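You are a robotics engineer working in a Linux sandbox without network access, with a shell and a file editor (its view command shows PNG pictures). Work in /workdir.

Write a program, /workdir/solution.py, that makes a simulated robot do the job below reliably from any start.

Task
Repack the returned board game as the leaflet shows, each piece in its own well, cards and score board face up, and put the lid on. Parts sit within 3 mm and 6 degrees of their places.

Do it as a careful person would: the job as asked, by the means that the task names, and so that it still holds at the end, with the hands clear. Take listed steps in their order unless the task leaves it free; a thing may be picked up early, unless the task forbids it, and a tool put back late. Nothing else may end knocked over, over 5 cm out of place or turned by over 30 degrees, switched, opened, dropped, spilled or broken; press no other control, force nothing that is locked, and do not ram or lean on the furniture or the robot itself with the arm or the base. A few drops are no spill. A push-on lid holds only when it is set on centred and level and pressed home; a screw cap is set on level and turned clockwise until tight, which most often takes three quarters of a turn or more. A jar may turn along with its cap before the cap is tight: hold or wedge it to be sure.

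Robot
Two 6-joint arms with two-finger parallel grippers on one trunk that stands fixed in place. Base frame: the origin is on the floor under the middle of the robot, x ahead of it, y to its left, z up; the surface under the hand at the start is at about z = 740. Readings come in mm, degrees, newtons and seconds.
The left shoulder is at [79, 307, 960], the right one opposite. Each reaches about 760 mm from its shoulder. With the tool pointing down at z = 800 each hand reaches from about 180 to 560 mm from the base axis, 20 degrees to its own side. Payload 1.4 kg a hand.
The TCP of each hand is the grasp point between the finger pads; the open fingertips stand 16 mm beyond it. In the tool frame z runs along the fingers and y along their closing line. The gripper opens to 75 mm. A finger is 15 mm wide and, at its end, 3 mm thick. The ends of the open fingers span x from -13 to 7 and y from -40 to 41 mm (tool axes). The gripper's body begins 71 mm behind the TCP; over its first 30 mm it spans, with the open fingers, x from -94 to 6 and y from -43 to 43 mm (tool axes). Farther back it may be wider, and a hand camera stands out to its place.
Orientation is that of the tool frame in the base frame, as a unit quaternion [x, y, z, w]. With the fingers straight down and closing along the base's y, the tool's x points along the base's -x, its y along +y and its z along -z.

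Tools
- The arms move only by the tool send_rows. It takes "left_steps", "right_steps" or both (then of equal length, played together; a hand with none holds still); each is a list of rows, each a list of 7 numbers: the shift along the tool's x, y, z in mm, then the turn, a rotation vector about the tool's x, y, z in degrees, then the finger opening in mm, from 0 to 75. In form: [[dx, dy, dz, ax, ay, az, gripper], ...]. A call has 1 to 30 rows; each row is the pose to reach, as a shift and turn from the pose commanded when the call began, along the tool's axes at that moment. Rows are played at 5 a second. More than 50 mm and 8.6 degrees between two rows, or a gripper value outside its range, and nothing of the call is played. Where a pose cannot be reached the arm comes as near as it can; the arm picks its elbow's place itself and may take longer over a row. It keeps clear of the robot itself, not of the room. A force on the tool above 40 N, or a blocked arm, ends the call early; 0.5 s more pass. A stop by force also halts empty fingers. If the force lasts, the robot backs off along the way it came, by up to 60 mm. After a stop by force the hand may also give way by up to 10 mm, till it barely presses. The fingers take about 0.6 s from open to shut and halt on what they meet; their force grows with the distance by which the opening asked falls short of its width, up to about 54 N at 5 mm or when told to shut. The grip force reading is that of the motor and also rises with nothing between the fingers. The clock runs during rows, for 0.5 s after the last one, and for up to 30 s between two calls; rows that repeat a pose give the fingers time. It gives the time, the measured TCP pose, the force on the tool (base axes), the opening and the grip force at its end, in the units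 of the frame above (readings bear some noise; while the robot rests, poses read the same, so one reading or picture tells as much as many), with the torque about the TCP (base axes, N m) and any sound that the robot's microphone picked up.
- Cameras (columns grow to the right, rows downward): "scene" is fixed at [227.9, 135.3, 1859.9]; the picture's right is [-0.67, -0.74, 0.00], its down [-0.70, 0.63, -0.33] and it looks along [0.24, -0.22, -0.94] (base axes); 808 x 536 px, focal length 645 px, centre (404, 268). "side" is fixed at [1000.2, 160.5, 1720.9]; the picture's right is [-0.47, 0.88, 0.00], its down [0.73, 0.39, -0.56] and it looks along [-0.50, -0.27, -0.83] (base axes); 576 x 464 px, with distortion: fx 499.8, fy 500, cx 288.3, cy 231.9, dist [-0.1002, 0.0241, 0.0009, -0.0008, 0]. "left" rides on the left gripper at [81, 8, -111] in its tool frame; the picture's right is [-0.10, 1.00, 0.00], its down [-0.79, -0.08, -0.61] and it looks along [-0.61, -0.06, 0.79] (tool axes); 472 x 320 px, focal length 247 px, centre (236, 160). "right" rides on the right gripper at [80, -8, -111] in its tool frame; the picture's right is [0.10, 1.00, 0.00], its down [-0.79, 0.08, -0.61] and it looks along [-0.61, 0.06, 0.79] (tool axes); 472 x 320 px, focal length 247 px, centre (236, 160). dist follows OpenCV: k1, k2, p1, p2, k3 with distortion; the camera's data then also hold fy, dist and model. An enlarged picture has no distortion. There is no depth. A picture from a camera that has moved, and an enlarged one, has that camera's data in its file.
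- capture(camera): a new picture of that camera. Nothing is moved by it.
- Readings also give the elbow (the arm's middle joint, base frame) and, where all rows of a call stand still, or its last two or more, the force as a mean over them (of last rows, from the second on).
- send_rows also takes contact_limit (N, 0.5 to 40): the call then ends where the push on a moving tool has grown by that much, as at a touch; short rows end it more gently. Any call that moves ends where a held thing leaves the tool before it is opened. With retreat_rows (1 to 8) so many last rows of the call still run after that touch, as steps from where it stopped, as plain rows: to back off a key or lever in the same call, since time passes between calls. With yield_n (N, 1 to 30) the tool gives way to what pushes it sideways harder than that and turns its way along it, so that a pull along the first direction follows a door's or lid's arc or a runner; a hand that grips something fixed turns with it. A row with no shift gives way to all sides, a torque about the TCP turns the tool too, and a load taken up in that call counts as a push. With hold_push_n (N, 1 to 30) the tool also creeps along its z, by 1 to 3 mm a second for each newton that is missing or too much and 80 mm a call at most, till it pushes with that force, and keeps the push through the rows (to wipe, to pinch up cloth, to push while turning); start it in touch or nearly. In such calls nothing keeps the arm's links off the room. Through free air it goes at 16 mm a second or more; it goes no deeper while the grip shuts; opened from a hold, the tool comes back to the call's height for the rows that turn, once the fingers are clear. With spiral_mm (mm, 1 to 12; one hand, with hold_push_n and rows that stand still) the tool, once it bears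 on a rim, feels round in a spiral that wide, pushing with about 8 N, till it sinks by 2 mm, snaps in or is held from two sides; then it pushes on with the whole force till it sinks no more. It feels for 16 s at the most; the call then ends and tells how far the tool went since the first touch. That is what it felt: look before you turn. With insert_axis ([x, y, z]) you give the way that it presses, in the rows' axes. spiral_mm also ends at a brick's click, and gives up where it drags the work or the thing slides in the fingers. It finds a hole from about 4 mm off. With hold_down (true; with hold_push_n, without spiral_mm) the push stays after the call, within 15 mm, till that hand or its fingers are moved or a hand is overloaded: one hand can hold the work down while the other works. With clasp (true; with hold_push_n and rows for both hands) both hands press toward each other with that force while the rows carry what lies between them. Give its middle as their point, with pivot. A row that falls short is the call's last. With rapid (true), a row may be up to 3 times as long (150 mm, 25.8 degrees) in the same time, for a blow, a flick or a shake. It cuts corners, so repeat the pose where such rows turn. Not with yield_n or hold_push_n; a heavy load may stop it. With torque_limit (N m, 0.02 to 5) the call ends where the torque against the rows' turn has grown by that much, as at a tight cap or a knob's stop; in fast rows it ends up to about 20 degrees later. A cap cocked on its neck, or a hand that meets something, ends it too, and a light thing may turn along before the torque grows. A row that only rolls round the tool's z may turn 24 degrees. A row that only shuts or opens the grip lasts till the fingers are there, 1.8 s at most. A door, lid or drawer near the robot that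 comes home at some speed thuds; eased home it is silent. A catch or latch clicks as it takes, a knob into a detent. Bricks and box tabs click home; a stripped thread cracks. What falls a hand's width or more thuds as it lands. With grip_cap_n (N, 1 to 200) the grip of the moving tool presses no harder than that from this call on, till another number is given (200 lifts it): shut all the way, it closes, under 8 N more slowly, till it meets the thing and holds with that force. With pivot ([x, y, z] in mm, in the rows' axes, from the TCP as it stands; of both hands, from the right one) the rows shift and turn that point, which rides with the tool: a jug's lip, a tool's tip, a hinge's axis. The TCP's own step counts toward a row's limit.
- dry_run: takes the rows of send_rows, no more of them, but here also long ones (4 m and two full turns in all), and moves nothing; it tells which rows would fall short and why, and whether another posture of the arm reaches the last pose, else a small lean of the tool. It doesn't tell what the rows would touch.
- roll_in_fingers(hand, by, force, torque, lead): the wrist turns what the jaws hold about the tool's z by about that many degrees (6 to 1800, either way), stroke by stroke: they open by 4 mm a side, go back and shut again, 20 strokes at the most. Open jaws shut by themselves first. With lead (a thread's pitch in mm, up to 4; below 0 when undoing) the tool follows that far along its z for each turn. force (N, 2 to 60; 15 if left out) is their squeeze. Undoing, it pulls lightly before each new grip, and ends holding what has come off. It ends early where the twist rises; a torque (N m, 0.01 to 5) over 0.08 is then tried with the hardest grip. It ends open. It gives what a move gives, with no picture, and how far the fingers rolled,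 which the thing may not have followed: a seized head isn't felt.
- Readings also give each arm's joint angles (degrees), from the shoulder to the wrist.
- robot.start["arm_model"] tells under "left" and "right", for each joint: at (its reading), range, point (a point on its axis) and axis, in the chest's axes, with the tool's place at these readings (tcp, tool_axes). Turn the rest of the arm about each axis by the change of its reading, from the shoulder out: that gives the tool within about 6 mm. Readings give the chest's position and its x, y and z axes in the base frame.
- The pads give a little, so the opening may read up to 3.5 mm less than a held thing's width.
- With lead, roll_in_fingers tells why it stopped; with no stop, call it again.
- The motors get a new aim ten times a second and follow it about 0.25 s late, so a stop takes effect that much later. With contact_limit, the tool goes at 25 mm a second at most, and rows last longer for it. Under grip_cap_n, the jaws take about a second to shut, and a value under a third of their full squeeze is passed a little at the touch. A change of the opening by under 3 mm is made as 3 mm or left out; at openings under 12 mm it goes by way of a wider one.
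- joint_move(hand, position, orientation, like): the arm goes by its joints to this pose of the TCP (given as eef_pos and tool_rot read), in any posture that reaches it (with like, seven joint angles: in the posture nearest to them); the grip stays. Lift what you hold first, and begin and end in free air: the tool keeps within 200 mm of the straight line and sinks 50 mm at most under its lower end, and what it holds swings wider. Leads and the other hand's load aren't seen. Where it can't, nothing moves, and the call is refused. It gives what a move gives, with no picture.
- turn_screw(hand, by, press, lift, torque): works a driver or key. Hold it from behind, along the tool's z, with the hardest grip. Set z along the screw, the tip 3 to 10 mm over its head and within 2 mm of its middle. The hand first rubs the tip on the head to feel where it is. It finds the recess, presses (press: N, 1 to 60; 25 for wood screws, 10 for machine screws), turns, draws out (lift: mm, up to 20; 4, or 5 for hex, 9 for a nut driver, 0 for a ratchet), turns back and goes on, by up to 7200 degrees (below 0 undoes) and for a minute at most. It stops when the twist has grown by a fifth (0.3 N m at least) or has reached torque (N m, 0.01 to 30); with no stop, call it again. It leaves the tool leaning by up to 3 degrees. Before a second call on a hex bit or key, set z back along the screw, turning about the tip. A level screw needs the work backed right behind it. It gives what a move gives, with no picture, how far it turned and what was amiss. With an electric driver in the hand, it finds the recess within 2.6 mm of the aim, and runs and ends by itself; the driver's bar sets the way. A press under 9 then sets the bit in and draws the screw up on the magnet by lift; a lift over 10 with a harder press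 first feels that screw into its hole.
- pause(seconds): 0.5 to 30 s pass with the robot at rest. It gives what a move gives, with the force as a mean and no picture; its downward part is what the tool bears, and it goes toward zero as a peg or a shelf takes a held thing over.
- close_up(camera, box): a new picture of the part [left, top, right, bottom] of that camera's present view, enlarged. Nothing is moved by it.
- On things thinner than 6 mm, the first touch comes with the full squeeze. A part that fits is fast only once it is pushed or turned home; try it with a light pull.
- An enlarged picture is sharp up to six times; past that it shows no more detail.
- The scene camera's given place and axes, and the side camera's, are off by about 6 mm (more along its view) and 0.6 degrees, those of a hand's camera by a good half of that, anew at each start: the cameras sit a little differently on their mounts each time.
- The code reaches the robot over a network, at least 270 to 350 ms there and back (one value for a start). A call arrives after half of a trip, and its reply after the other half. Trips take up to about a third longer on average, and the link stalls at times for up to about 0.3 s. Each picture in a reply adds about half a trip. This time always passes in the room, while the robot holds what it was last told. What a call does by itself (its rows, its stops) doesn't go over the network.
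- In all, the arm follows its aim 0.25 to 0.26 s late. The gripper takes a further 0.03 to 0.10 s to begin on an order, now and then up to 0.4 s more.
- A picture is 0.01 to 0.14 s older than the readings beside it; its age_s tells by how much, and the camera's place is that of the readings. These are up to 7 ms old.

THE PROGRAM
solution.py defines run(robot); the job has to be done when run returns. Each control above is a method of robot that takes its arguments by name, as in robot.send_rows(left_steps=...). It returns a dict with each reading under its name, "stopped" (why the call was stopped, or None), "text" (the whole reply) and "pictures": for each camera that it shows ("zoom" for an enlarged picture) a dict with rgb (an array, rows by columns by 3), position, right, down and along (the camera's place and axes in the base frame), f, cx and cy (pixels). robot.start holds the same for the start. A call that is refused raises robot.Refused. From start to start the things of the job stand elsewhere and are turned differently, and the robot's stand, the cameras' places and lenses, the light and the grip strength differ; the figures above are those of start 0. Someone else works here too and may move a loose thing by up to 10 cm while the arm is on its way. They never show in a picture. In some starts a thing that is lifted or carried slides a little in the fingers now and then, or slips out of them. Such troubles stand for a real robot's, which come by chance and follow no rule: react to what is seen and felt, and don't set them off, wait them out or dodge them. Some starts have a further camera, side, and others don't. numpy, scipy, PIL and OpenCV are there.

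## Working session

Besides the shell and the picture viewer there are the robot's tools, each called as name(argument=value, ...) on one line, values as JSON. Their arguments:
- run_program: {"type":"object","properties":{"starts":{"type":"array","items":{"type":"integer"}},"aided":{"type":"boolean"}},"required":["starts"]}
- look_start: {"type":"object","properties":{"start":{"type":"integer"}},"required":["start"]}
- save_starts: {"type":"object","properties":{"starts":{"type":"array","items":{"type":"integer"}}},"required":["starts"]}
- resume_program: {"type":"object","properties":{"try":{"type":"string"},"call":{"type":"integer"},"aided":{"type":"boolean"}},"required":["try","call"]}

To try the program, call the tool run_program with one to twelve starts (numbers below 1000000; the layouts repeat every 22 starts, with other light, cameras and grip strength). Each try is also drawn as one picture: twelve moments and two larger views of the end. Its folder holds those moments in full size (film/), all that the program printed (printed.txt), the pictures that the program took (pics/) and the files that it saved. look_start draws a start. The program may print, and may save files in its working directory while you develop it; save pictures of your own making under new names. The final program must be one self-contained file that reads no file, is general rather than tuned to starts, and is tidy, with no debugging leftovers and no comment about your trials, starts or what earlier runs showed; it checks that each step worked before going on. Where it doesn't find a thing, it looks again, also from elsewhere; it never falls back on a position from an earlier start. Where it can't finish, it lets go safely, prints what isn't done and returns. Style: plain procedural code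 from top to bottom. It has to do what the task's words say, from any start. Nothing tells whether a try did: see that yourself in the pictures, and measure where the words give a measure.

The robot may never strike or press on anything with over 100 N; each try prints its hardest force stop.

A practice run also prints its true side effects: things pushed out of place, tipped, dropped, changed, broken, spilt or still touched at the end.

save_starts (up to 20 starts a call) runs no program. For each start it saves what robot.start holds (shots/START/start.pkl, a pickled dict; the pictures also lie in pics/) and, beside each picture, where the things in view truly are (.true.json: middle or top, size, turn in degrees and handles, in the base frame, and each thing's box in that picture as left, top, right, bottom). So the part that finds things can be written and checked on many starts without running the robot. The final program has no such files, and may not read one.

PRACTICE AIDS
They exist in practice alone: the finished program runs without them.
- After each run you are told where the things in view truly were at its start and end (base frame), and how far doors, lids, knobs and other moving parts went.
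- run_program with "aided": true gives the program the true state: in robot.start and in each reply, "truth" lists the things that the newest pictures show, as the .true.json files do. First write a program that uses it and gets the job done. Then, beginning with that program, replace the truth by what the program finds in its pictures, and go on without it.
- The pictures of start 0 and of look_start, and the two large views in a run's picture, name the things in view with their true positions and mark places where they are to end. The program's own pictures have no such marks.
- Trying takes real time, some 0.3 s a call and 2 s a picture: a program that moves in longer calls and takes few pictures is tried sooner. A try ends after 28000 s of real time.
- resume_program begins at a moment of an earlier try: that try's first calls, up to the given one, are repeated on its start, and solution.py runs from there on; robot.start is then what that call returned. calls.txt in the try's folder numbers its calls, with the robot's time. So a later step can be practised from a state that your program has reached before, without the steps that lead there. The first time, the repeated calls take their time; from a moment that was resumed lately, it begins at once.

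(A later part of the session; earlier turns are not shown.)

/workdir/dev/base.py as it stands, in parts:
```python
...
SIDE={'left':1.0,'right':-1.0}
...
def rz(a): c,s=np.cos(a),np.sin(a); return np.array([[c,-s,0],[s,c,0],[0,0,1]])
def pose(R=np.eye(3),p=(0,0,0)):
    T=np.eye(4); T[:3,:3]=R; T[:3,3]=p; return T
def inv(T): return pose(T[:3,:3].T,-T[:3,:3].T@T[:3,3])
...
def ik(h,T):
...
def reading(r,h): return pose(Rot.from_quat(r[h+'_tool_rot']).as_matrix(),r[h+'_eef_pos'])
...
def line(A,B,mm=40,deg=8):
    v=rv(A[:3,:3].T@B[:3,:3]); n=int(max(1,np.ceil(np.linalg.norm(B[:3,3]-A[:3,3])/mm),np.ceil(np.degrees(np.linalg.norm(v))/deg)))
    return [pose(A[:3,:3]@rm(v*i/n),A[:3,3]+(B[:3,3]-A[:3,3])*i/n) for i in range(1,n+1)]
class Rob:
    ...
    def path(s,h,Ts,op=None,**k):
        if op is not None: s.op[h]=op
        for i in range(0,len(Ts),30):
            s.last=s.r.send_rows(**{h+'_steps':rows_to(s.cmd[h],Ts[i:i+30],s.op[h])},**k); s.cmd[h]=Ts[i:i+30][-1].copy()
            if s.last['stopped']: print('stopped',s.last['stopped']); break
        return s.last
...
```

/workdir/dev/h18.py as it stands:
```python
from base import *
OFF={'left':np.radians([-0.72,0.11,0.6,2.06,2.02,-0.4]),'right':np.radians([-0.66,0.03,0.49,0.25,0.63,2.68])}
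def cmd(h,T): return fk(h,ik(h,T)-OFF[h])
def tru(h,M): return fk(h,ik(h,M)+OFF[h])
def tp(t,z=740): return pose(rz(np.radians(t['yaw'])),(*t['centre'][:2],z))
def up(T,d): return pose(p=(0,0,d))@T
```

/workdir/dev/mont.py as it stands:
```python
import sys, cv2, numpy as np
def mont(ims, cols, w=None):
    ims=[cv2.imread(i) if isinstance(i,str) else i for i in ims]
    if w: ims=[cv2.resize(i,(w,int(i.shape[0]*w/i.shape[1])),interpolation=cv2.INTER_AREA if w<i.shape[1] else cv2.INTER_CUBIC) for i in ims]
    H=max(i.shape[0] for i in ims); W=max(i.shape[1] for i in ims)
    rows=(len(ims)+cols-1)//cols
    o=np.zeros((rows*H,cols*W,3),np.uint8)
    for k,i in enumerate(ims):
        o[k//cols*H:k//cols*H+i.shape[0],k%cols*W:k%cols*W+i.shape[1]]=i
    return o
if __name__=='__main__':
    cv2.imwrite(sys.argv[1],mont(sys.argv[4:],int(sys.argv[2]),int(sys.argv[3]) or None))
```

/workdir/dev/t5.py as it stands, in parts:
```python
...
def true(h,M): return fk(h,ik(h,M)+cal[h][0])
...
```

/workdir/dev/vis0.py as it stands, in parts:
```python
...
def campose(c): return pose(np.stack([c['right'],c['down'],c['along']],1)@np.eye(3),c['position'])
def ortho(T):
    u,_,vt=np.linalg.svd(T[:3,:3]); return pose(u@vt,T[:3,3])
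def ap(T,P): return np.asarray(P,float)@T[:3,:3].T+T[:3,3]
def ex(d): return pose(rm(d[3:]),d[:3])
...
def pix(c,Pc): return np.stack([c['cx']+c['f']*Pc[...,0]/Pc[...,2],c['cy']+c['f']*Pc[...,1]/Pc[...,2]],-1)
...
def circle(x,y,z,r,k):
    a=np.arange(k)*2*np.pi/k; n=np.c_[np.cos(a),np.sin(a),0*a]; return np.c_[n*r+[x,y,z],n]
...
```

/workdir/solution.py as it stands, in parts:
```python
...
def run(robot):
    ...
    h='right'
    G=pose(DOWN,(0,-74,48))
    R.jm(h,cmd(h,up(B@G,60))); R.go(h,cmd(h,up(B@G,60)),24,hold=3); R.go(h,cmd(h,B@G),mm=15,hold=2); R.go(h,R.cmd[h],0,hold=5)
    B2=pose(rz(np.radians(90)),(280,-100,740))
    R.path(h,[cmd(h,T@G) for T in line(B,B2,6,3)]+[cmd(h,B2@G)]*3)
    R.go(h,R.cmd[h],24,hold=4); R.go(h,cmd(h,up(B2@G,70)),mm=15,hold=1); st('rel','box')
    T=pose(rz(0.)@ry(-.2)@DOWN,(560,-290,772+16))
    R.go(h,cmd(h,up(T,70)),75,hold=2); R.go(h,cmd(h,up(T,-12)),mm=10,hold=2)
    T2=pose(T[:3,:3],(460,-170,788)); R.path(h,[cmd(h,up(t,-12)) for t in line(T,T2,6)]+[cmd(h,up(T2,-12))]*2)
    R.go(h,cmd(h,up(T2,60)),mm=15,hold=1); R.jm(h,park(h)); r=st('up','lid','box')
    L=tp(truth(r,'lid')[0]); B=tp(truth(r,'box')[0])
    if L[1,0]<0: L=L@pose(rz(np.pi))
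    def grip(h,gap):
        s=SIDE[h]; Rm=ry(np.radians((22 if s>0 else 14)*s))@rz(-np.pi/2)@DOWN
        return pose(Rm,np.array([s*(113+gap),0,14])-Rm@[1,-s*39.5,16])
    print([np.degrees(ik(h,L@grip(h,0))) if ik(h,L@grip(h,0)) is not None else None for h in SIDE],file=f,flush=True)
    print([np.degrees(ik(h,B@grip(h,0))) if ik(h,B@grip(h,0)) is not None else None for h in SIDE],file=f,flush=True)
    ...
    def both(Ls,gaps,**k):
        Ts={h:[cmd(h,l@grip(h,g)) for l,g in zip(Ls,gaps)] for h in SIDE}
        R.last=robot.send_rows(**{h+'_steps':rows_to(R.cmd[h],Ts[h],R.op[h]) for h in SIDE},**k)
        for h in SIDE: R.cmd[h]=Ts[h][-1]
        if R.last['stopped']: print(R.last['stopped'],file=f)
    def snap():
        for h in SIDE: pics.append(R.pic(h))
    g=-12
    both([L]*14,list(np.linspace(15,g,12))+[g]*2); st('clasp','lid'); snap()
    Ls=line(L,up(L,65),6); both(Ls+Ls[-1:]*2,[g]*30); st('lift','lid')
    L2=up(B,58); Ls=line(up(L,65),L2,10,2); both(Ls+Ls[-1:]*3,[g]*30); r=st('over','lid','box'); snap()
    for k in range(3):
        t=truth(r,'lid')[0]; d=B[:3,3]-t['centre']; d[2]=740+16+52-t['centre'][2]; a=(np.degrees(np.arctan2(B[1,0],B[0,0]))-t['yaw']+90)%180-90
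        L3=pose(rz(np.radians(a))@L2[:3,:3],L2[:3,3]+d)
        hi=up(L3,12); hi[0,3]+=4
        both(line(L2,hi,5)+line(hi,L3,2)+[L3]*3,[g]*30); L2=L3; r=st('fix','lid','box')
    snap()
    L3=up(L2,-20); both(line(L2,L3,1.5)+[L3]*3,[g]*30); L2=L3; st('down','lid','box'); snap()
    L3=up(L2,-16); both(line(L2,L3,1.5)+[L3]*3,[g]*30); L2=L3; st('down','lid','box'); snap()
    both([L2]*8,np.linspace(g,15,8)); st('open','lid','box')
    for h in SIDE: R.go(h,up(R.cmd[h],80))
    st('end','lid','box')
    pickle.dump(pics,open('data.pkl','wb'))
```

View /workdir/v/a.png

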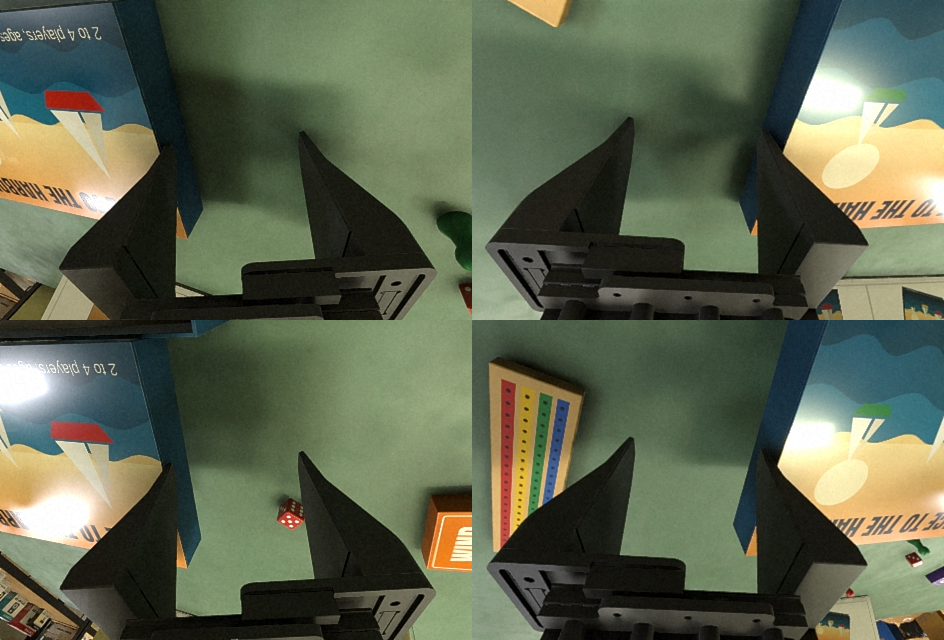

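```bash
cd /workdir; python - <<'EOF'
s=open('solution.py').read()
s=s.replace("ry(np.radians((22 if s>0 else 14)*s))@rz(-np.pi/2)@DOWN","ry(np.radians(10*s))@rz(-np.pi/2)@ry(np.radians(-12))@DOWN").replace("[s*(113+gap),0,14]","[s*(113+gap),0,23]").replace("g=-12","g=-15")
s=s.replace("up(L,65)","up(L,85)").replace("L2=up(B,58)","L2=up(B,80)").replace("(460,-170,788)","(450,-140,788)")
s=s.replace("hi=up(L3,12); hi[0,3]+=4","hi=up(L3,12)").replace("d[2]=740+16+52-","d[2]=740+16+54-")
open('solution.py','w').write(s)
EOF
```

```text
(no output)
```

run_program(starts=[18], aided=true)

```text
start 18: the program ran to its end; ended at 97 s after 53 calls; force stops 0; side effects: none; picture: runs/014_start18/film.png
truly, at the start (base frame, mm): blue game box middle [413.0, -58.0, 764.0], turned 11.0 degrees; game pawn middle [515.0, 106.0, 756.0], turned 36.0 degrees; game pawn middle [640.0, 43.0, 756.0], turned -170.0 degrees; game pawn middle [314.0, 286.0, 756.0], turned 8.0 degrees; game pawn middle [531.0, 294.0, 756.0], turned 124.0 degrees; game die middle [387.0, 75.0, 749.0], turned 54.0 degrees; game die middle [575.0, 147.0, 749.0], turned 41.0 degrees; sand timer middle [479.0, 172.0, 775.0], turned -115.0 degrees; token tub middle [491.0, 374.0, 753.0], turned -122.0 degrees; card pack middle [389.0, 201.0, 749.0], turned -171.0 degrees; card pack middle [653.0, 287.0, 749.0], turned 153.0 degrees; score board middle [364.0, -389.0, 746.0], turned 157.0 degrees; picture lid middle [572.0, -299.0, 756.0], turned -86.0 degrees
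truly, at the end (base frame, mm): blue game box middle [283.0, -98.0, 764.0], turned 87.0 degrees; game pawn middle [515.0, 106.0, 756.0], turned 36.0 degrees; game pawn middle [640.0, 43.0, 756.0], turned -170.0 degrees; game pawn middle [314.0, 286.0, 756.0], turned 8.0 degrees; game pawn middle [531.0, 294.0, 756.0], turned 124.0 degrees; game die middle [387.0, 75.0, 749.0], turned 54.0 degrees; game die middle [575.0, 147.0, 749.0], turned 41.0 degrees; sand timer middle [479.0, 172.0, 775.0], turned -115.0 degrees; token tub middle [491.0, 374.0, 753.0], turned -122.0 degrees; card pack middle [389.0, 201.0, 749.0], turned -171.0 degrees; card pack middle [653.0, 287.0, 749.0], turned 153.0 degrees; score board middle [364.0, -389.0, 746.0], turned 157.0 degrees; picture lid middle [291.0, -105.0, 802.0], turned -95.0 degrees
```

```bash
cd /workdir; cat runs/014_start18/log.txt; python -c "
import sys; sys.path.insert(0,'dev')
from base import *
from mont import mont
d=pickle.load(open('runs/014_start18/data.pkl','rb'))
cv2.imwrite('v/a.png',mont([c['rgb'][...,::-1] for c in d[4:]],2))"
```

```text
start [([413.0, -58.0, 764.0], 11.0, 0), ([572.0, -299.0, 756.0], -86.0, 0)] [(array([ 122.17,  483.77, 1002.77]), [1.3, 3.7, 1.1]), (array([ 130.8 , -493.86, 1001.4 ]), [2.1, -4.5, 2.5])]
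rel [([283.0, -98.0, 764.0], 87.0, 0)] [(array([ 122.16,  483.26, 1002.84]), [0.8, 1.2, -0.2]), (array([ 314.8 , -102.84,  840.9 ]), [-0.3, 0.3, -3.4])]
up [([481.0, -150.0, 756.0], -85.0, 0), ([283.0, -98.0, 764.0], 87.0, 0)] [(array([ 122.42,  483.06, 1002.93]), [0.8, 0.9, 0.3]), (array([ 130.29, -495.34, 1001.99]), [1.0, -3.8, 2.2])]
[array([32.88, 55.32, 71.29, 37.82, 89.63, 38.98]), array([-4.29, 46.92, 86.97, 35.66, 78.39, -7.17])]
[array([ 41.88,  25.  , 126.62,  12.81,  89.9 ,  39.95]), array([  4.54,   8.78, 150.51,   7.37,  81.89,   9.55])]
clasp [([482.0, -154.0, 756.0], -85.0, 0)] [(array([470.05, -34.92, 763.96]), [-7.0, 14.2, 10.5]), (array([ 490.47, -267.23,  760.88]), [-1.6, -10.1, 6.6])]
lift [([479.0, -152.0, 829.0], -83.0, 2)] [(array([465.82, -31.8 , 836.19]), [0.9, 5.2, -4.2]), (array([ 492.64, -266.09,  839.38]), [0.9, -5.2, -3.4])]
over [([277.0, -96.0, 828.0], -92.0, 3), ([283.0, -98.0, 764.0], 87.0, 0)] [(array([279.88,  22.72, 833.61]), [5.6, 1.3, -1.7]), (array([ 271.93, -209.11,  838.37]), [2.9, -5.9, 0.1])]
fix [([284.0, -98.0, 812.0], -94.0, 2), ([283.0, -98.0, 764.0], 87.0, 0)] [(array([288.69,  20.52, 818.35]), [0.6, 5.4, 2.4]), (array([ 275.51, -211.28,  820.67]), [-0.5, -7.1, 2.9])]
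fix [([284.0, -98.0, 809.0], -92.0, 2), ([283.0, -98.0, 764.0], 87.0, 0)] [(array([286.08,  20.73, 816.19]), [-0.1, 5.0, 2.1]), (array([ 278.94, -211.54,  817.81]), [0.0, -6.2, 3.6])]
fix [([283.0, -99.0, 811.0], -94.0, 1), ([283.0, -98.0, 764.0], 87.0, 0)] [(array([289.37,  19.78, 818.35]), [-0.6, 3.7, 1.7]), (array([ 273.95, -212.19,  819.02]), [0.0, -6.5, 2.8])]
down [([283.0, -99.0, 803.0], -94.0, 0), ([283.0, -98.0, 764.0], 87.0, 0)] [(array([287.62,  20.75, 801.15]), [0.9, 7.7, 14.2]), (array([ 273.4 , -213.22,  800.42]), [-1.7, -10.0, 14.5])]
down [([283.0, -99.0, 803.0], -94.0, 0), ([283.0, -98.0, 763.0], 87.0, 0)] [(array([285.09,  24.05, 785.35]), [1.4, 14.1, 16.7]), (array([ 272.24, -215.37,  784.18]), [-1.6, -12.6, 18.3])]
open [([291.0, -105.0, 802.0], -95.0, 14), ([283.0, -98.0, 764.0], 87.0, 0)] [(array([295.36,  28.52, 785.99]), [3.4, -4.0, -2.8]), (array([ 279.07, -227.62,  787.66]), [1.5, 1.7, -1.1])]
end [([291.0, -105.0, 802.0], -95.0, 14), ([283.0, -98.0, 764.0], 87.0, 0)] [(array([298.46,  26.51, 865.03]), [-0.7, -0.6, -3.2]), (array([ 288.  , -229.17,  865.22]), [0.6, 1.6, -2.9])]
```

View /workdir/v/a.png

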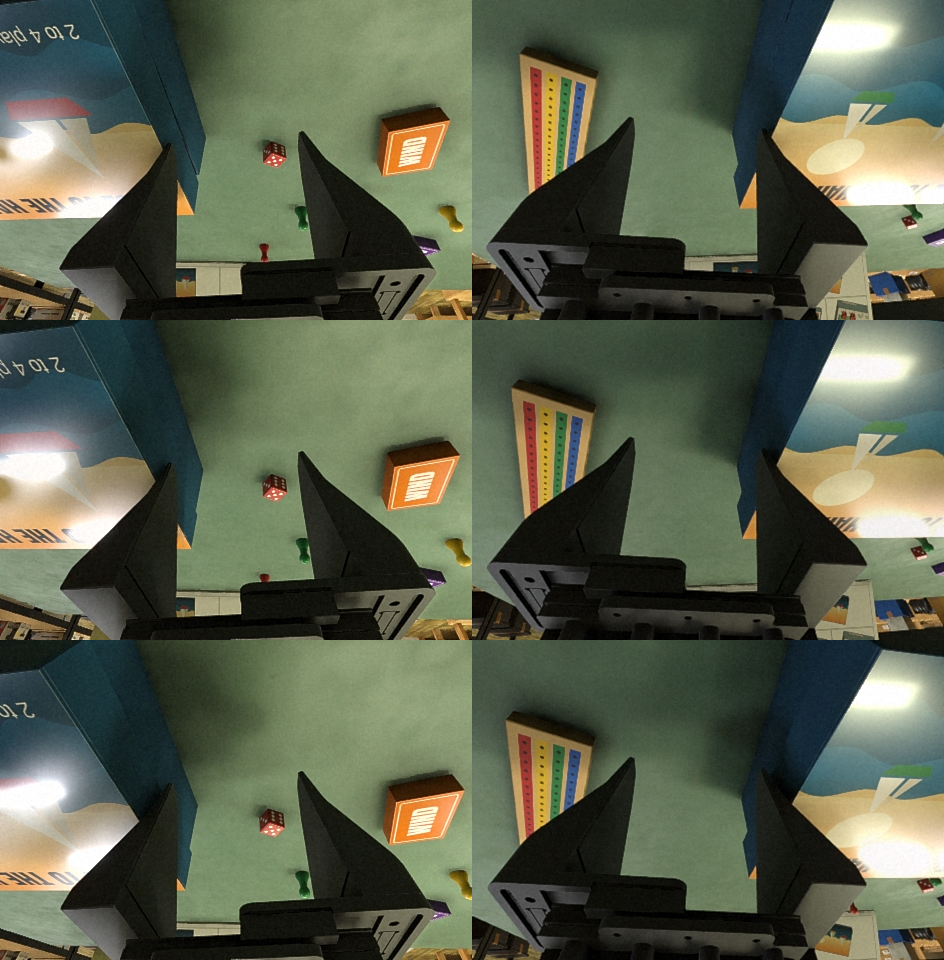

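```bash
cd /workdir; cp solution.py dev/exp_clasp.py; python - <<'EOF'
s=open('solution.py').read()
i=s.index("    for k in range(3):\n        t=truth")
s=s[:i]+'''    def ramp(tag,step):
        n=0
        for sg,m in ((1,8),(-1,16),(1,8)):
            for k in range(m):
                n+=sg; step(n)
                D.append((tag,n,{h:(ik(h,R.cmd[h]),reading(R.last,h),R.last[h+'_wrist_force']) for h in SIDE}))
    D=[]
    for ax in range(3): ramp('clasp%d'%ax,lambda n: both([pose(p=np.eye(3)[ax]*n*.8)@L2],[g]))
    L3=up(L,10); both(line(L2,up(L,85),10,2),[g]*30); both(line(up(L,85),L3,6),[g]*30); both([L3]*8,np.linspace(g,15,8)); both(line(L3,up(L,90),10),[15]*30); both(line(up(L,90),L2,10,2)+[L2]*3,[15]*30)
    for ax in range(3): ramp('free%d'%ax,lambda n: both([pose(p=np.eye(3)[ax]*n*.8)@L2],[15]))
    for k in range(4):
        R.last=robot.pause(seconds=2); D.append(('rest',k,{h:(ik(h,R.cmd[h]),reading(R.last,h),R.last[h+'_wrist_force']) for h in SIDE}))
    pickle.dump(D,open('data.pkl','wb'))
'''
open('solution.py','w').write(s)
EOF
```

```text
(no output)
```

run_program(starts=[18], aided=true)

```text
start 18: the program ran to its end; ended at 294 s after 233 calls; force stops 0; side effects: none; picture: runs/015_start18/film.png
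truly, at the start (base frame, mm): blue game box middle [413.0, -58.0, 764.0], turned 11.0 degrees; game pawn middle [515.0, 106.0, 756.0], turned 36.0 degrees; game pawn middle [640.0, 43.0, 756.0], turned -170.0 degrees; game pawn middle [314.0, 286.0, 756.0], turned 8.0 degrees; game pawn middle [531.0, 294.0, 756.0], turned 124.0 degrees; game die middle [387.0, 75.0, 749.0], turned 54.0 degrees; game die middle [575.0, 147.0, 749.0], turned 41.0 degrees; sand timer middle [479.0, 172.0, 775.0], turned -115.0 degrees; token tub middle [491.0, 374.0, 753.0], turned -122.0 degrees; card pack middle [389.0, 201.0, 749.0], turned -171.0 degrees; card pack middle [653.0, 287.0, 749.0], turned 153.0 degrees; score board middle [364.0, -389.0, 746.0], turned 157.0 degrees; picture lid middle [572.0, -299.0, 756.0], turned -86.0 degrees
truly, at the end (base frame, mm): blue game box middle [283.0, -97.0, 764.0], turned 87.0 degrees; game pawn middle [515.0, 106.0, 756.0], turned 36.0 degrees; game pawn middle [640.0, 43.0, 756.0], turned -170.0 degrees; game pawn middle [314.0, 286.0, 756.0], turned 8.0 degrees; game pawn middle [531.0, 294.0, 756.0], turned 124.0 degrees; game die middle [387.0, 75.0, 749.0], turned 54.0 degrees; game die middle [575.0, 147.0, 749.0], turned 41.0 degrees; sand timer middle [479.0, 172.0, 775.0], turned -115.0 degrees; token tub middle [491.0, 374.0, 753.0], turned -122.0 degrees; card pack middle [389.0, 201.0, 749.0], turned -171.0 degrees; card pack middle [653.0, 287.0, 749.0], turned 153.0 degrees; score board middle [364.0, -389.0, 746.0], turned 157.0 degrees; picture lid middle [482.0, -153.0, 756.0], turned -83.0 degrees
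```

```bash
cd /workdir; cat > dev/plot.py <<'EOF'
import numpy as np, cv2
COL=[(0,0,220),(0,160,0),(220,0,0),(0,170,220),(200,0,200),(180,180,0),(0,0,0)]
def plot(Y,title='',w=400,h=230,lim=None,X=None):
    Y=np.asarray(Y,float); Y=Y.reshape(len(Y),-1); im=np.full((h,w,3),255,np.uint8)
    lo,hi=lim or (np.nanmin(Y),np.nanmax(Y)); X=np.arange(len(Y)) if X is None else np.asarray(X,float)
    fx=lambda x:(30+(x-X.min())/(np.ptp(X)+1e-9)*(w-40)); fy=lambda y:h-10-(y-lo)/(hi-lo+1e-9)*(h-30)
    st=10**np.floor(np.log10((hi-lo)/2.5+1e-9)); st*=2 if (hi-lo)/st>12 else 1
    for y in np.arange(np.ceil(lo/st),hi/st)*st:
        cv2.line(im,(30,int(fy(y))),(w,int(fy(y))),(225,225,225)); cv2.putText(im,'%g'%round(y,3),(0,int(fy(y))+3),0,.33,(0,0,0))
    for k in range(Y.shape[1]):
        P=np.c_[fx(X),fy(Y[:,k])].astype(np.int32); cv2.polylines(im,[P],False,COL[k%7],1,cv2.LINE_AA)
        for p in P: cv2.circle(im,tuple(p),1,COL[k%7],-1)
    cv2.putText(im,title,(35,14),0,.45,(0,0,0)); return im
EOF
python -c "
import sys; sys.path.insert(0,'dev')
from base import *
from mont import mont
from plot import plot
D=pickle.load(open('runs/015_start18/data.pkl','rb')); ims=[]
for tag in ['clasp0','clasp1','clasp2','free0','free1','free2']:
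  for h in SIDE:
    d=[x[2][h] for x in D if x[0]==tag]
    ims.append(plot([np.degrees(ik(h,T)-q) for q,T,F in d],tag+h+' joint err'))
    ims.append(plot([T[:3,3]-d[0][1][:3,3] for q,T,F in d],tag+h+' pos',lim=(-9,9)))
cv2.imwrite('v/a.png',mont(ims,4))
print([x[2]['left'][1][:3,3] for x in D if x[0]=='rest'])"
```

```text
[array([292.2,  56.9, 855.6]), array([292.2,  56.8, 855.8]), array([292.4,  56.7, 856. ]), array([292.5,  56.3, 856.4])]
```

View /workdir/v/a.png

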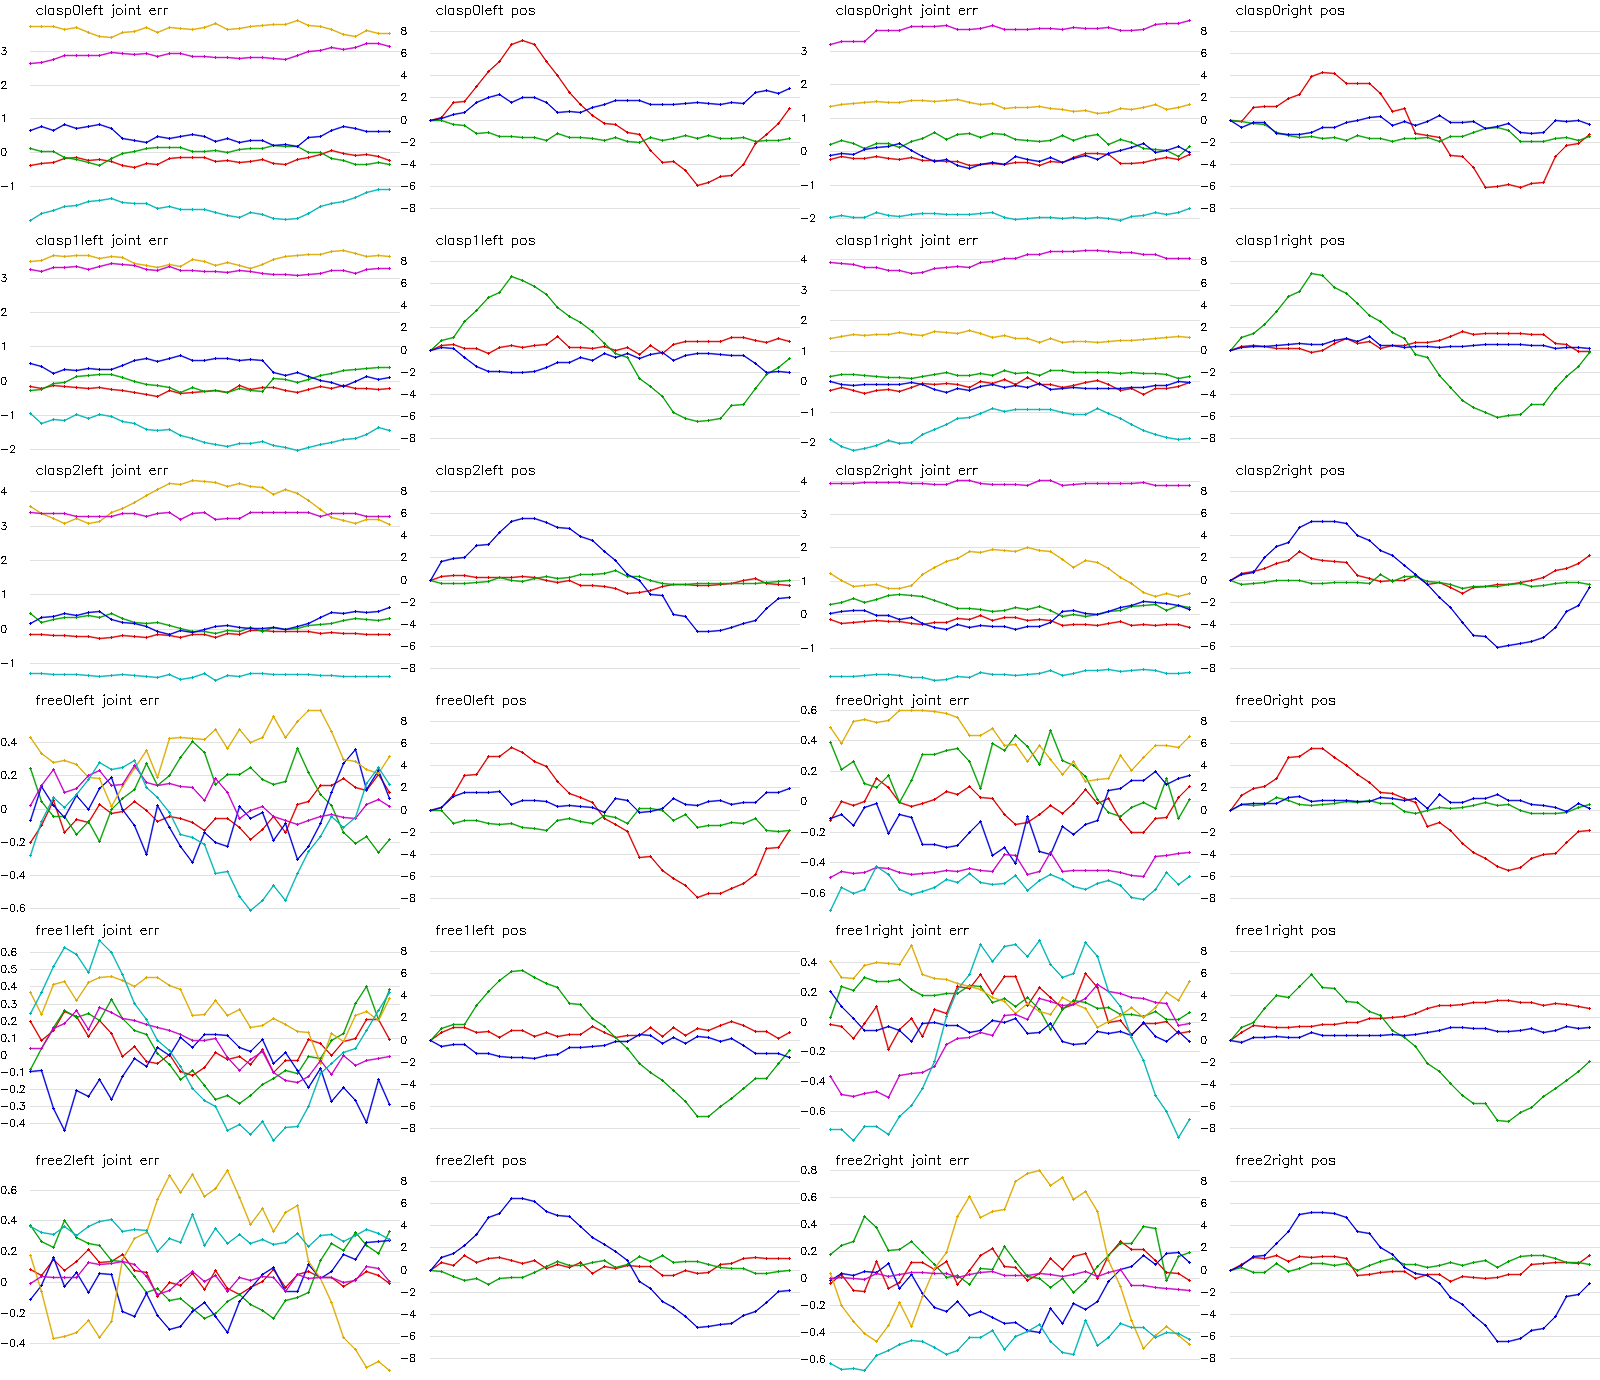

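```bash
cd /workdir; cat > dev/truecam.py <<'EOF'
import sys,json,glob; sys.path.insert(0,'/workdir/dev')
from vis0 import *
from scipy.optimize import least_squares
def corners(t):
    s=np.array(t['size'])/2; V=np.array([(x,y,z) for x in(-1,1) for y in(-1,1) for z in(-1,1)])*s
    return V@rz(np.radians(t['yaw'])).T+t['centre']
out={}
for s in range(40):
    d=pickle.load(open(f'shots/{s}/start.pkl','rb'))
    for cam in ('scene','left','right'):
        c=d['pictures'][cam]; th=json.load(open(glob.glob(f'shots/{s}/pics/*{cam}.true.json')[0]))['things']; H,W=c['rgb'].shape[:2]
        T0=ortho(campose(c)); use=[t for t in th if t['box'][0]>1 and t['box'][1]>1 and t['box'][2]<W-2 and t['box'][3]<H-2 and 'leaf' not in t['name']]
        def f(p):
            T=inv(T0@ex(p)); r=[]
            for t in use:
                U=pix(c,ap(T,corners(t))); b=np.array(t['box'],float); r+=list((U.min(0)+U.max(0))/2-(b[:2]+b[2:])/2)
            return np.r_[r,p/([6]*3+[.01]*3 if cam=='scene' else [8]*3+[.05]*3)]
        o=least_squares(f,np.zeros(6),loss='soft_l1'); out[s,cam]=(T0@ex(o.x),th)
        if cam=='scene' and s<12: print(s,len(use),o.x[:3],np.degrees(o.x[3:]),np.abs(o.fun[:-6]).mean())
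pickle.dump(out,open('dev/truecam.pkl','wb'))
EOF
python dev/truecam.py; python -c "
import sys; sys.path.insert(0,'dev')
from vis0 import *
from mont import mont
tc=pickle.load(open('dev/truecam.pkl','rb')); ims=[]
for s in range(0,40):
    c=pickle.load(open(f'shots/{s}/start.pkl','rb'))['pictures']['scene']; T=inv(tc[s,'scene'][0])
    X,Y=np.meshgrid(np.arange(1000,0,-4.),np.arange(750,-750,-4.),indexing='ij'); U=pix(c,ap(T,np.stack([X,Y,0*X+740],-1))).astype(np.float32)
    im=cv2.remap(c['rgb'],U[...,0]-.5,U[...,1]-.5,cv2.INTER_LINEAR)[...,::-1].copy(); cv2.putText(im,str(s),(3,14),0,.5,(255,255,255)); ims.append(im)
cv2.imwrite('v/a.png',mont(ims[:24],4))
"
```

```text
0 13 [-0.68 -1.47  3.36] [ 0.52 -0.02  0.1 ] 0.8777955960039328Traceback (most recent call last):
  File "/workdir/dev/truecam.py", line 12, in <module>
    T0=ortho(campose(c)); use=[t for t in th if t['box'][0]>1 and t['box'][1]>1 and t['box'][2]<W-2 and t['box'][3]<H-2 and 'leaf' not in t['name']]
                                                ~^^^^^^^
KeyError: 'box'
Traceback (most recent call last):
  File "<string>", line 5, in <module>
    tc=pickle.load(open('dev/truecam.pkl','rb')); ims=[]
                   ~~~~^^^^^^^^^^^^^^^^^^^^^^^^
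FileNotFoundError: [Errno 2] No such file or directory: 'dev/truecam.pkl'
```

View /workdir/v/a.png

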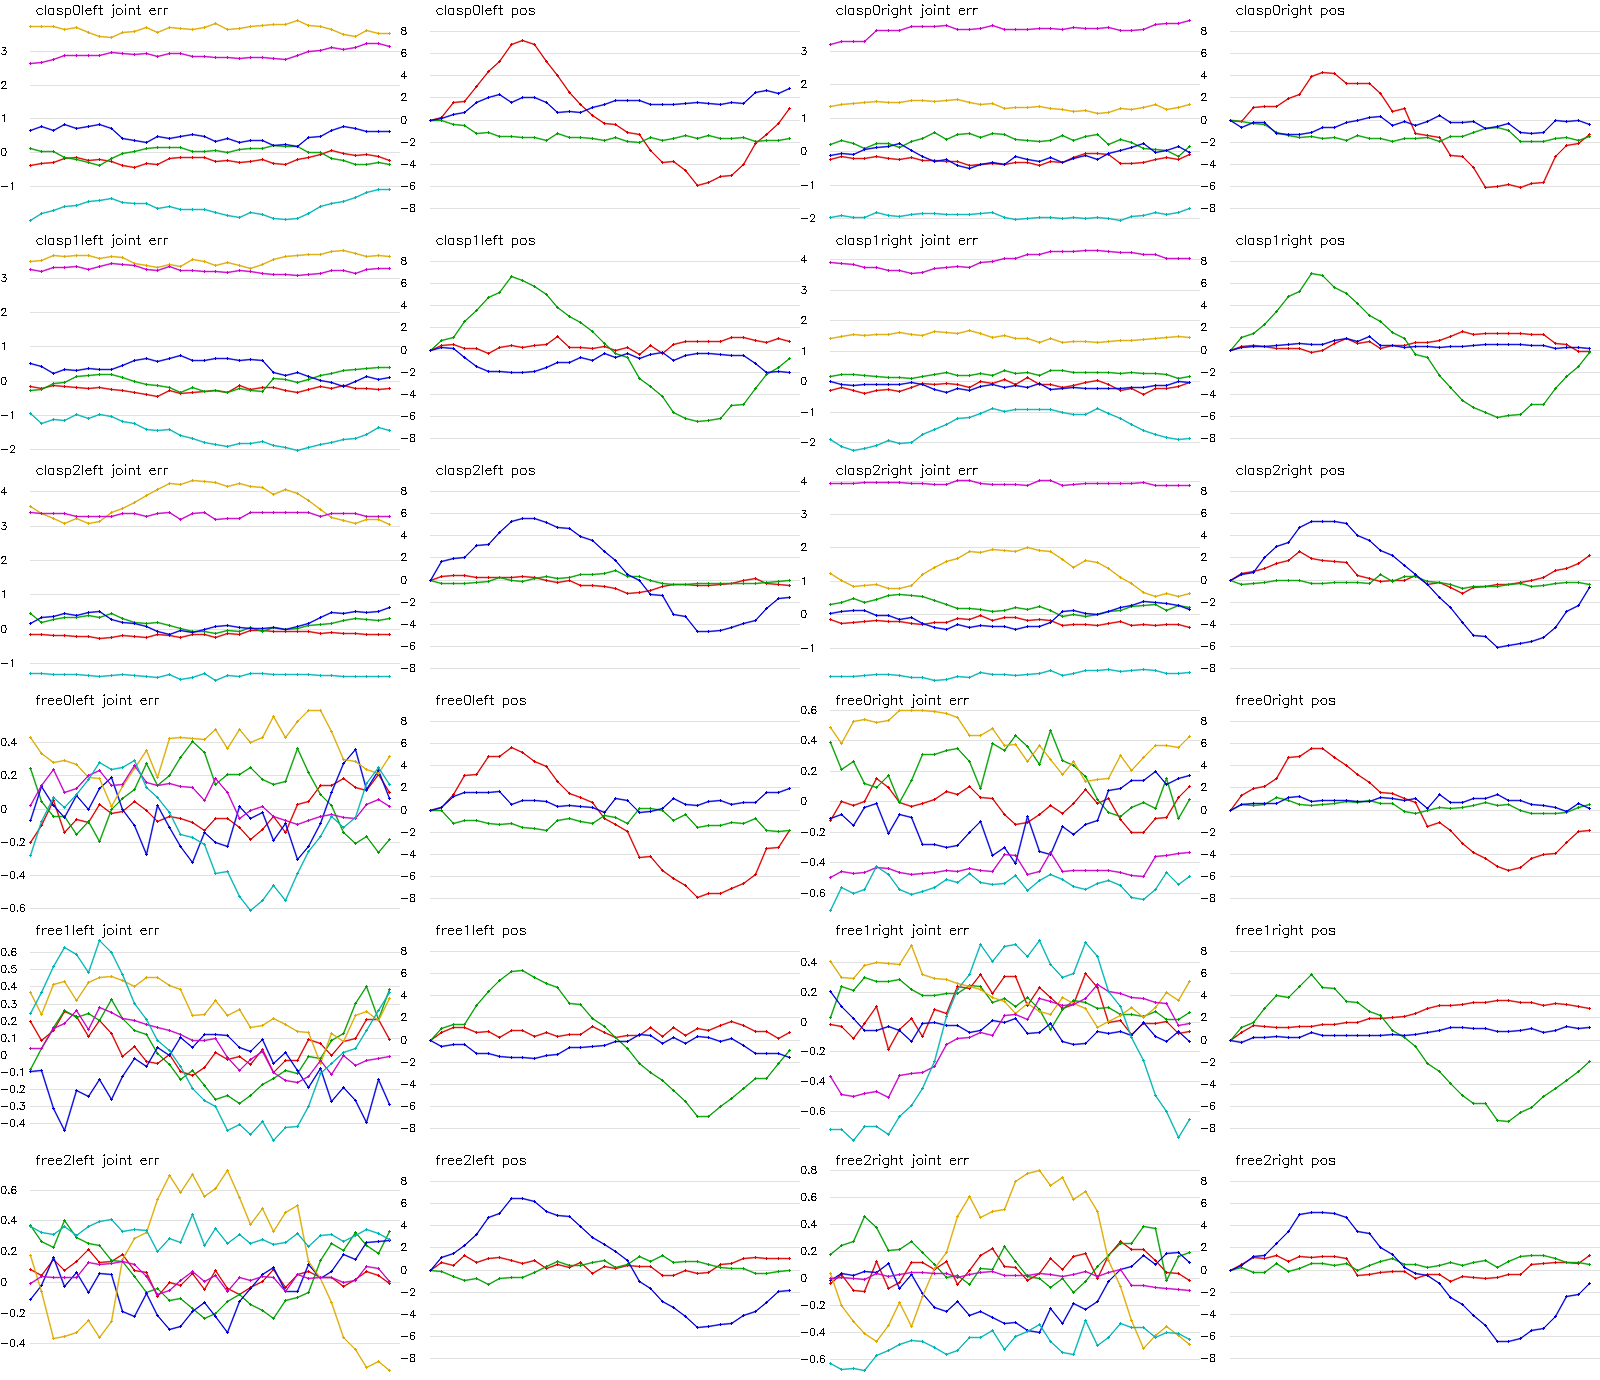

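```bash
cd /workdir; sed -i "s/if t\['box'\]\[0\]>1/if 'box' in t and t['box'][0]>1/" dev/truecam.py; python dev/truecam.py && python -c "
import sys; sys.path.insert(0,'dev')
from vis0 import *
from mont import mont
tc=pickle.load(open('dev/truecam.pkl','rb')); ims=[]
for s in range(0,40):
    c=pickle.load(open(f'shots/{s}/start.pkl','rb'))['pictures']['scene']; T=inv(tc[s,'scene'][0])
    X,Y=np.meshgrid(np.arange(1000,0,-4.),np.arange(750,-750,-4.),indexing='ij'); U=pix(c,ap(T,np.stack([X,Y,0*X+740],-1))).astype(np.float32)
    im=cv2.remap(c['rgb'],U[...,0]-.5,U[...,1]-.5,cv2.INTER_LINEAR)[...,::-1].copy(); cv2.putText(im,str(s),(3,14),0,.5,(255,255,255)); ims.append(im)
cv2.imwrite('v/c.png',mont(ims[:24],4))
"
```

```text
0 13 [-0.68 -1.47  3.36] [ 0.52 -0.02  0.1 ] 0.8777955960039328
1 13 [ 0.69  2.16 -4.64] [-0.49  0.16  0.09] 0.3958296215736233
2 12 [ 0.7  -2.96  0.53] [-0.28  0.08 -0.33] 2.72832257396792
3 13 [-2.08  2.   -1.71] [-0.31 -0.22  0.11] 0.5045020513819338
4 13 [ 1.43 -3.95 -1.33] [ 0.32 -0.21  0.09] 3.3621874806516536
5 13 [ 2.84  1.1  -2.85] [-0.89  0.03  0.51] 0.6908643215042278
6 13 [-0.36  1.76 -3.19] [-0.57 -0.06  0.21] 0.25745671668194237
7 13 [-0.74 -4.32  0.11] [ 0.49 -0.21  0.03] 1.5409877653699449
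8 13 [ 4.89 -2.15  3.8 ] [0.17 0.78 0.04] 2.4400006703258224
9 11 [-1.19 -0.   -3.22] [ 0.19 -0.84  0.73] 1.2564779617235564
10 13 [ 0.15 -0.8   7.27] [ 0.17 -0.26  0.44] 2.8466454726769146
11 13 [ 0.69 -0.48 -8.01] [ 0.17  0.09 -0.58] 0.42053639604015725
```

View /workdir/v/c.png

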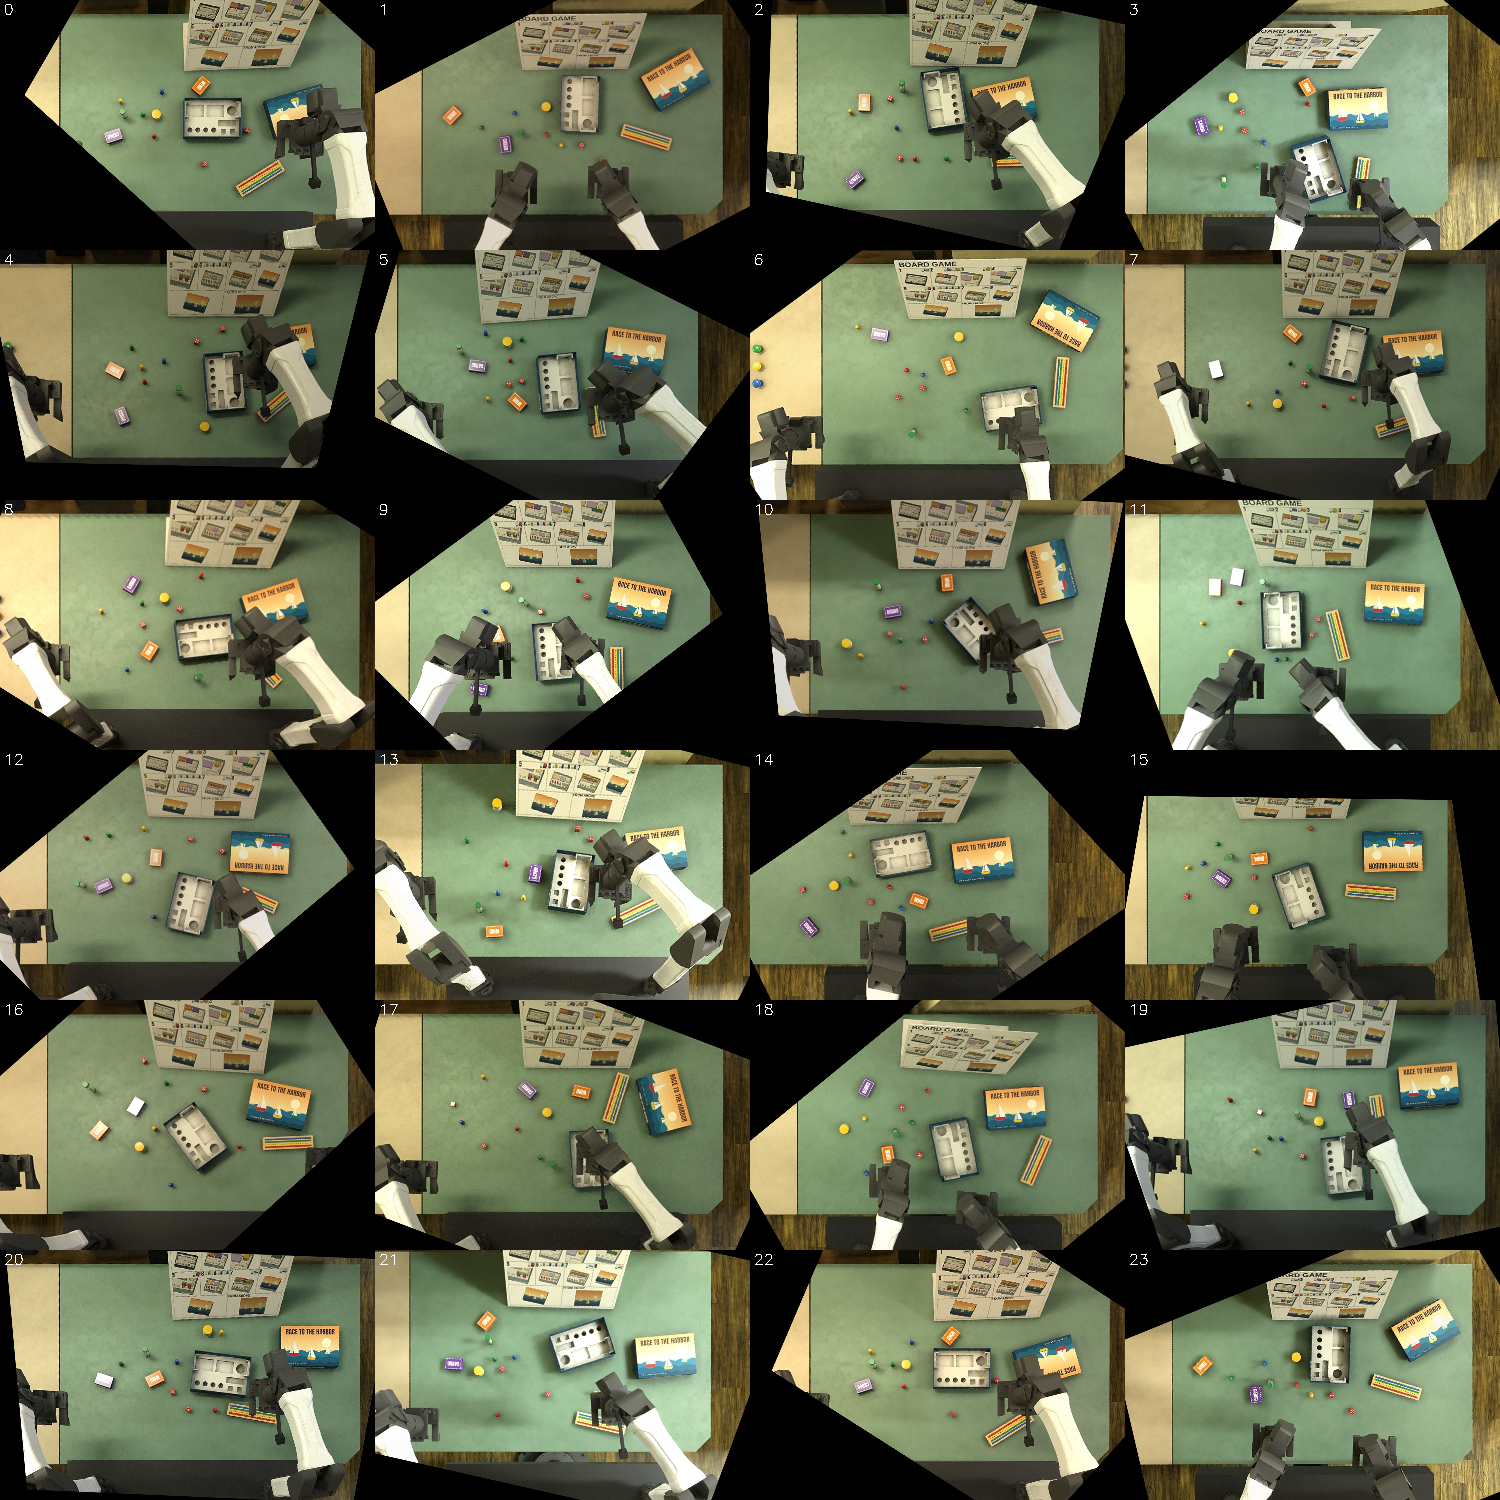

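```bash
cd /workdir; python -c "
import sys; sys.path.insert(0,'dev')
from vis0 import *
from mont import mont
tc=pickle.load(open('dev/truecam.pkl','rb'))
def chroma(rgb):
    L=np.log(cv2.GaussianBlur(rgb.astype(np.float32),(0,0),.6)+8); return np.stack([L[...,0]-L[...,1],L[...,2]-L[...,1]],-1),L
raw=np.full((600,600,3),0,np.uint8); bal=raw.copy(); bal2=raw.copy(); M=[]
for s in range(40):
  d=pickle.load(open(f'shots/{s}/start.pkl','rb'))['pictures']
  for cam in ('scene','left','right'):
    c=d[cam]; uv,L=chroma(c['rgb'])
    g=(uv[...,0]<-.06)&(uv[...,0]>-.5)&(uv[...,1]<-.1)&(uv[...,1]>-.7)&(L[...,1]>3.9)
    if g.mean()<.03: continue
    m=np.median(uv[g],0); M.append(m)
    mask=np.zeros(g.shape,bool)
    for t in tc[s,cam][1]:
        if 'box' in t and 'leaf' not in t['name']:
            b=t['box']; mk=np.zeros(g.shape,bool); mk[b[1]:b[3],b[0]:b[2]]=1
            idx=np.argwhere(mk); idx=idx[np.random.permutation(len(idx))[:150]]
            for i,j in idx:
                col=tuple(int(x) for x in np.clip(c['rgb'][i,j,::-1]*(200/max(60,c['rgb'][i,j].max())),0,255))
                for im,p in ((raw,uv[i,j]),(bal,uv[i,j]-m)):
                    q=(int(260+p[0]*160),int(260-p[1]*160))
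                    if 0<=q[0]<600 and 0<=q[1]<600: im[q[1],q[0]]=col
for im in (raw,bal):
    for k in np.arange(-1.5,2.1,.5):
        cv2.line(im,(int(260+k*160),0),(int(260+k*160),600),(70,70,70)); cv2.line(im,(0,int(260+k*160)),(600,int(260+k*160)),(70,70,70))
    cv2.circle(im,(260,260),3,(255,255,255))
M=np.array(M); print(M.mean(0),M.std(0),M.min(0),M.max(0))
cv2.imwrite('v/c.png',cv2.resize(cv2.dilate(mont([raw,bal],2),np.ones((2,2),np.uint8)),None,fx=1.25,fy=1.25))
"
```

```text
[-0.15 -0.29] [0.03 0.03] [-0.26 -0.39] [-0.08 -0.18]
```

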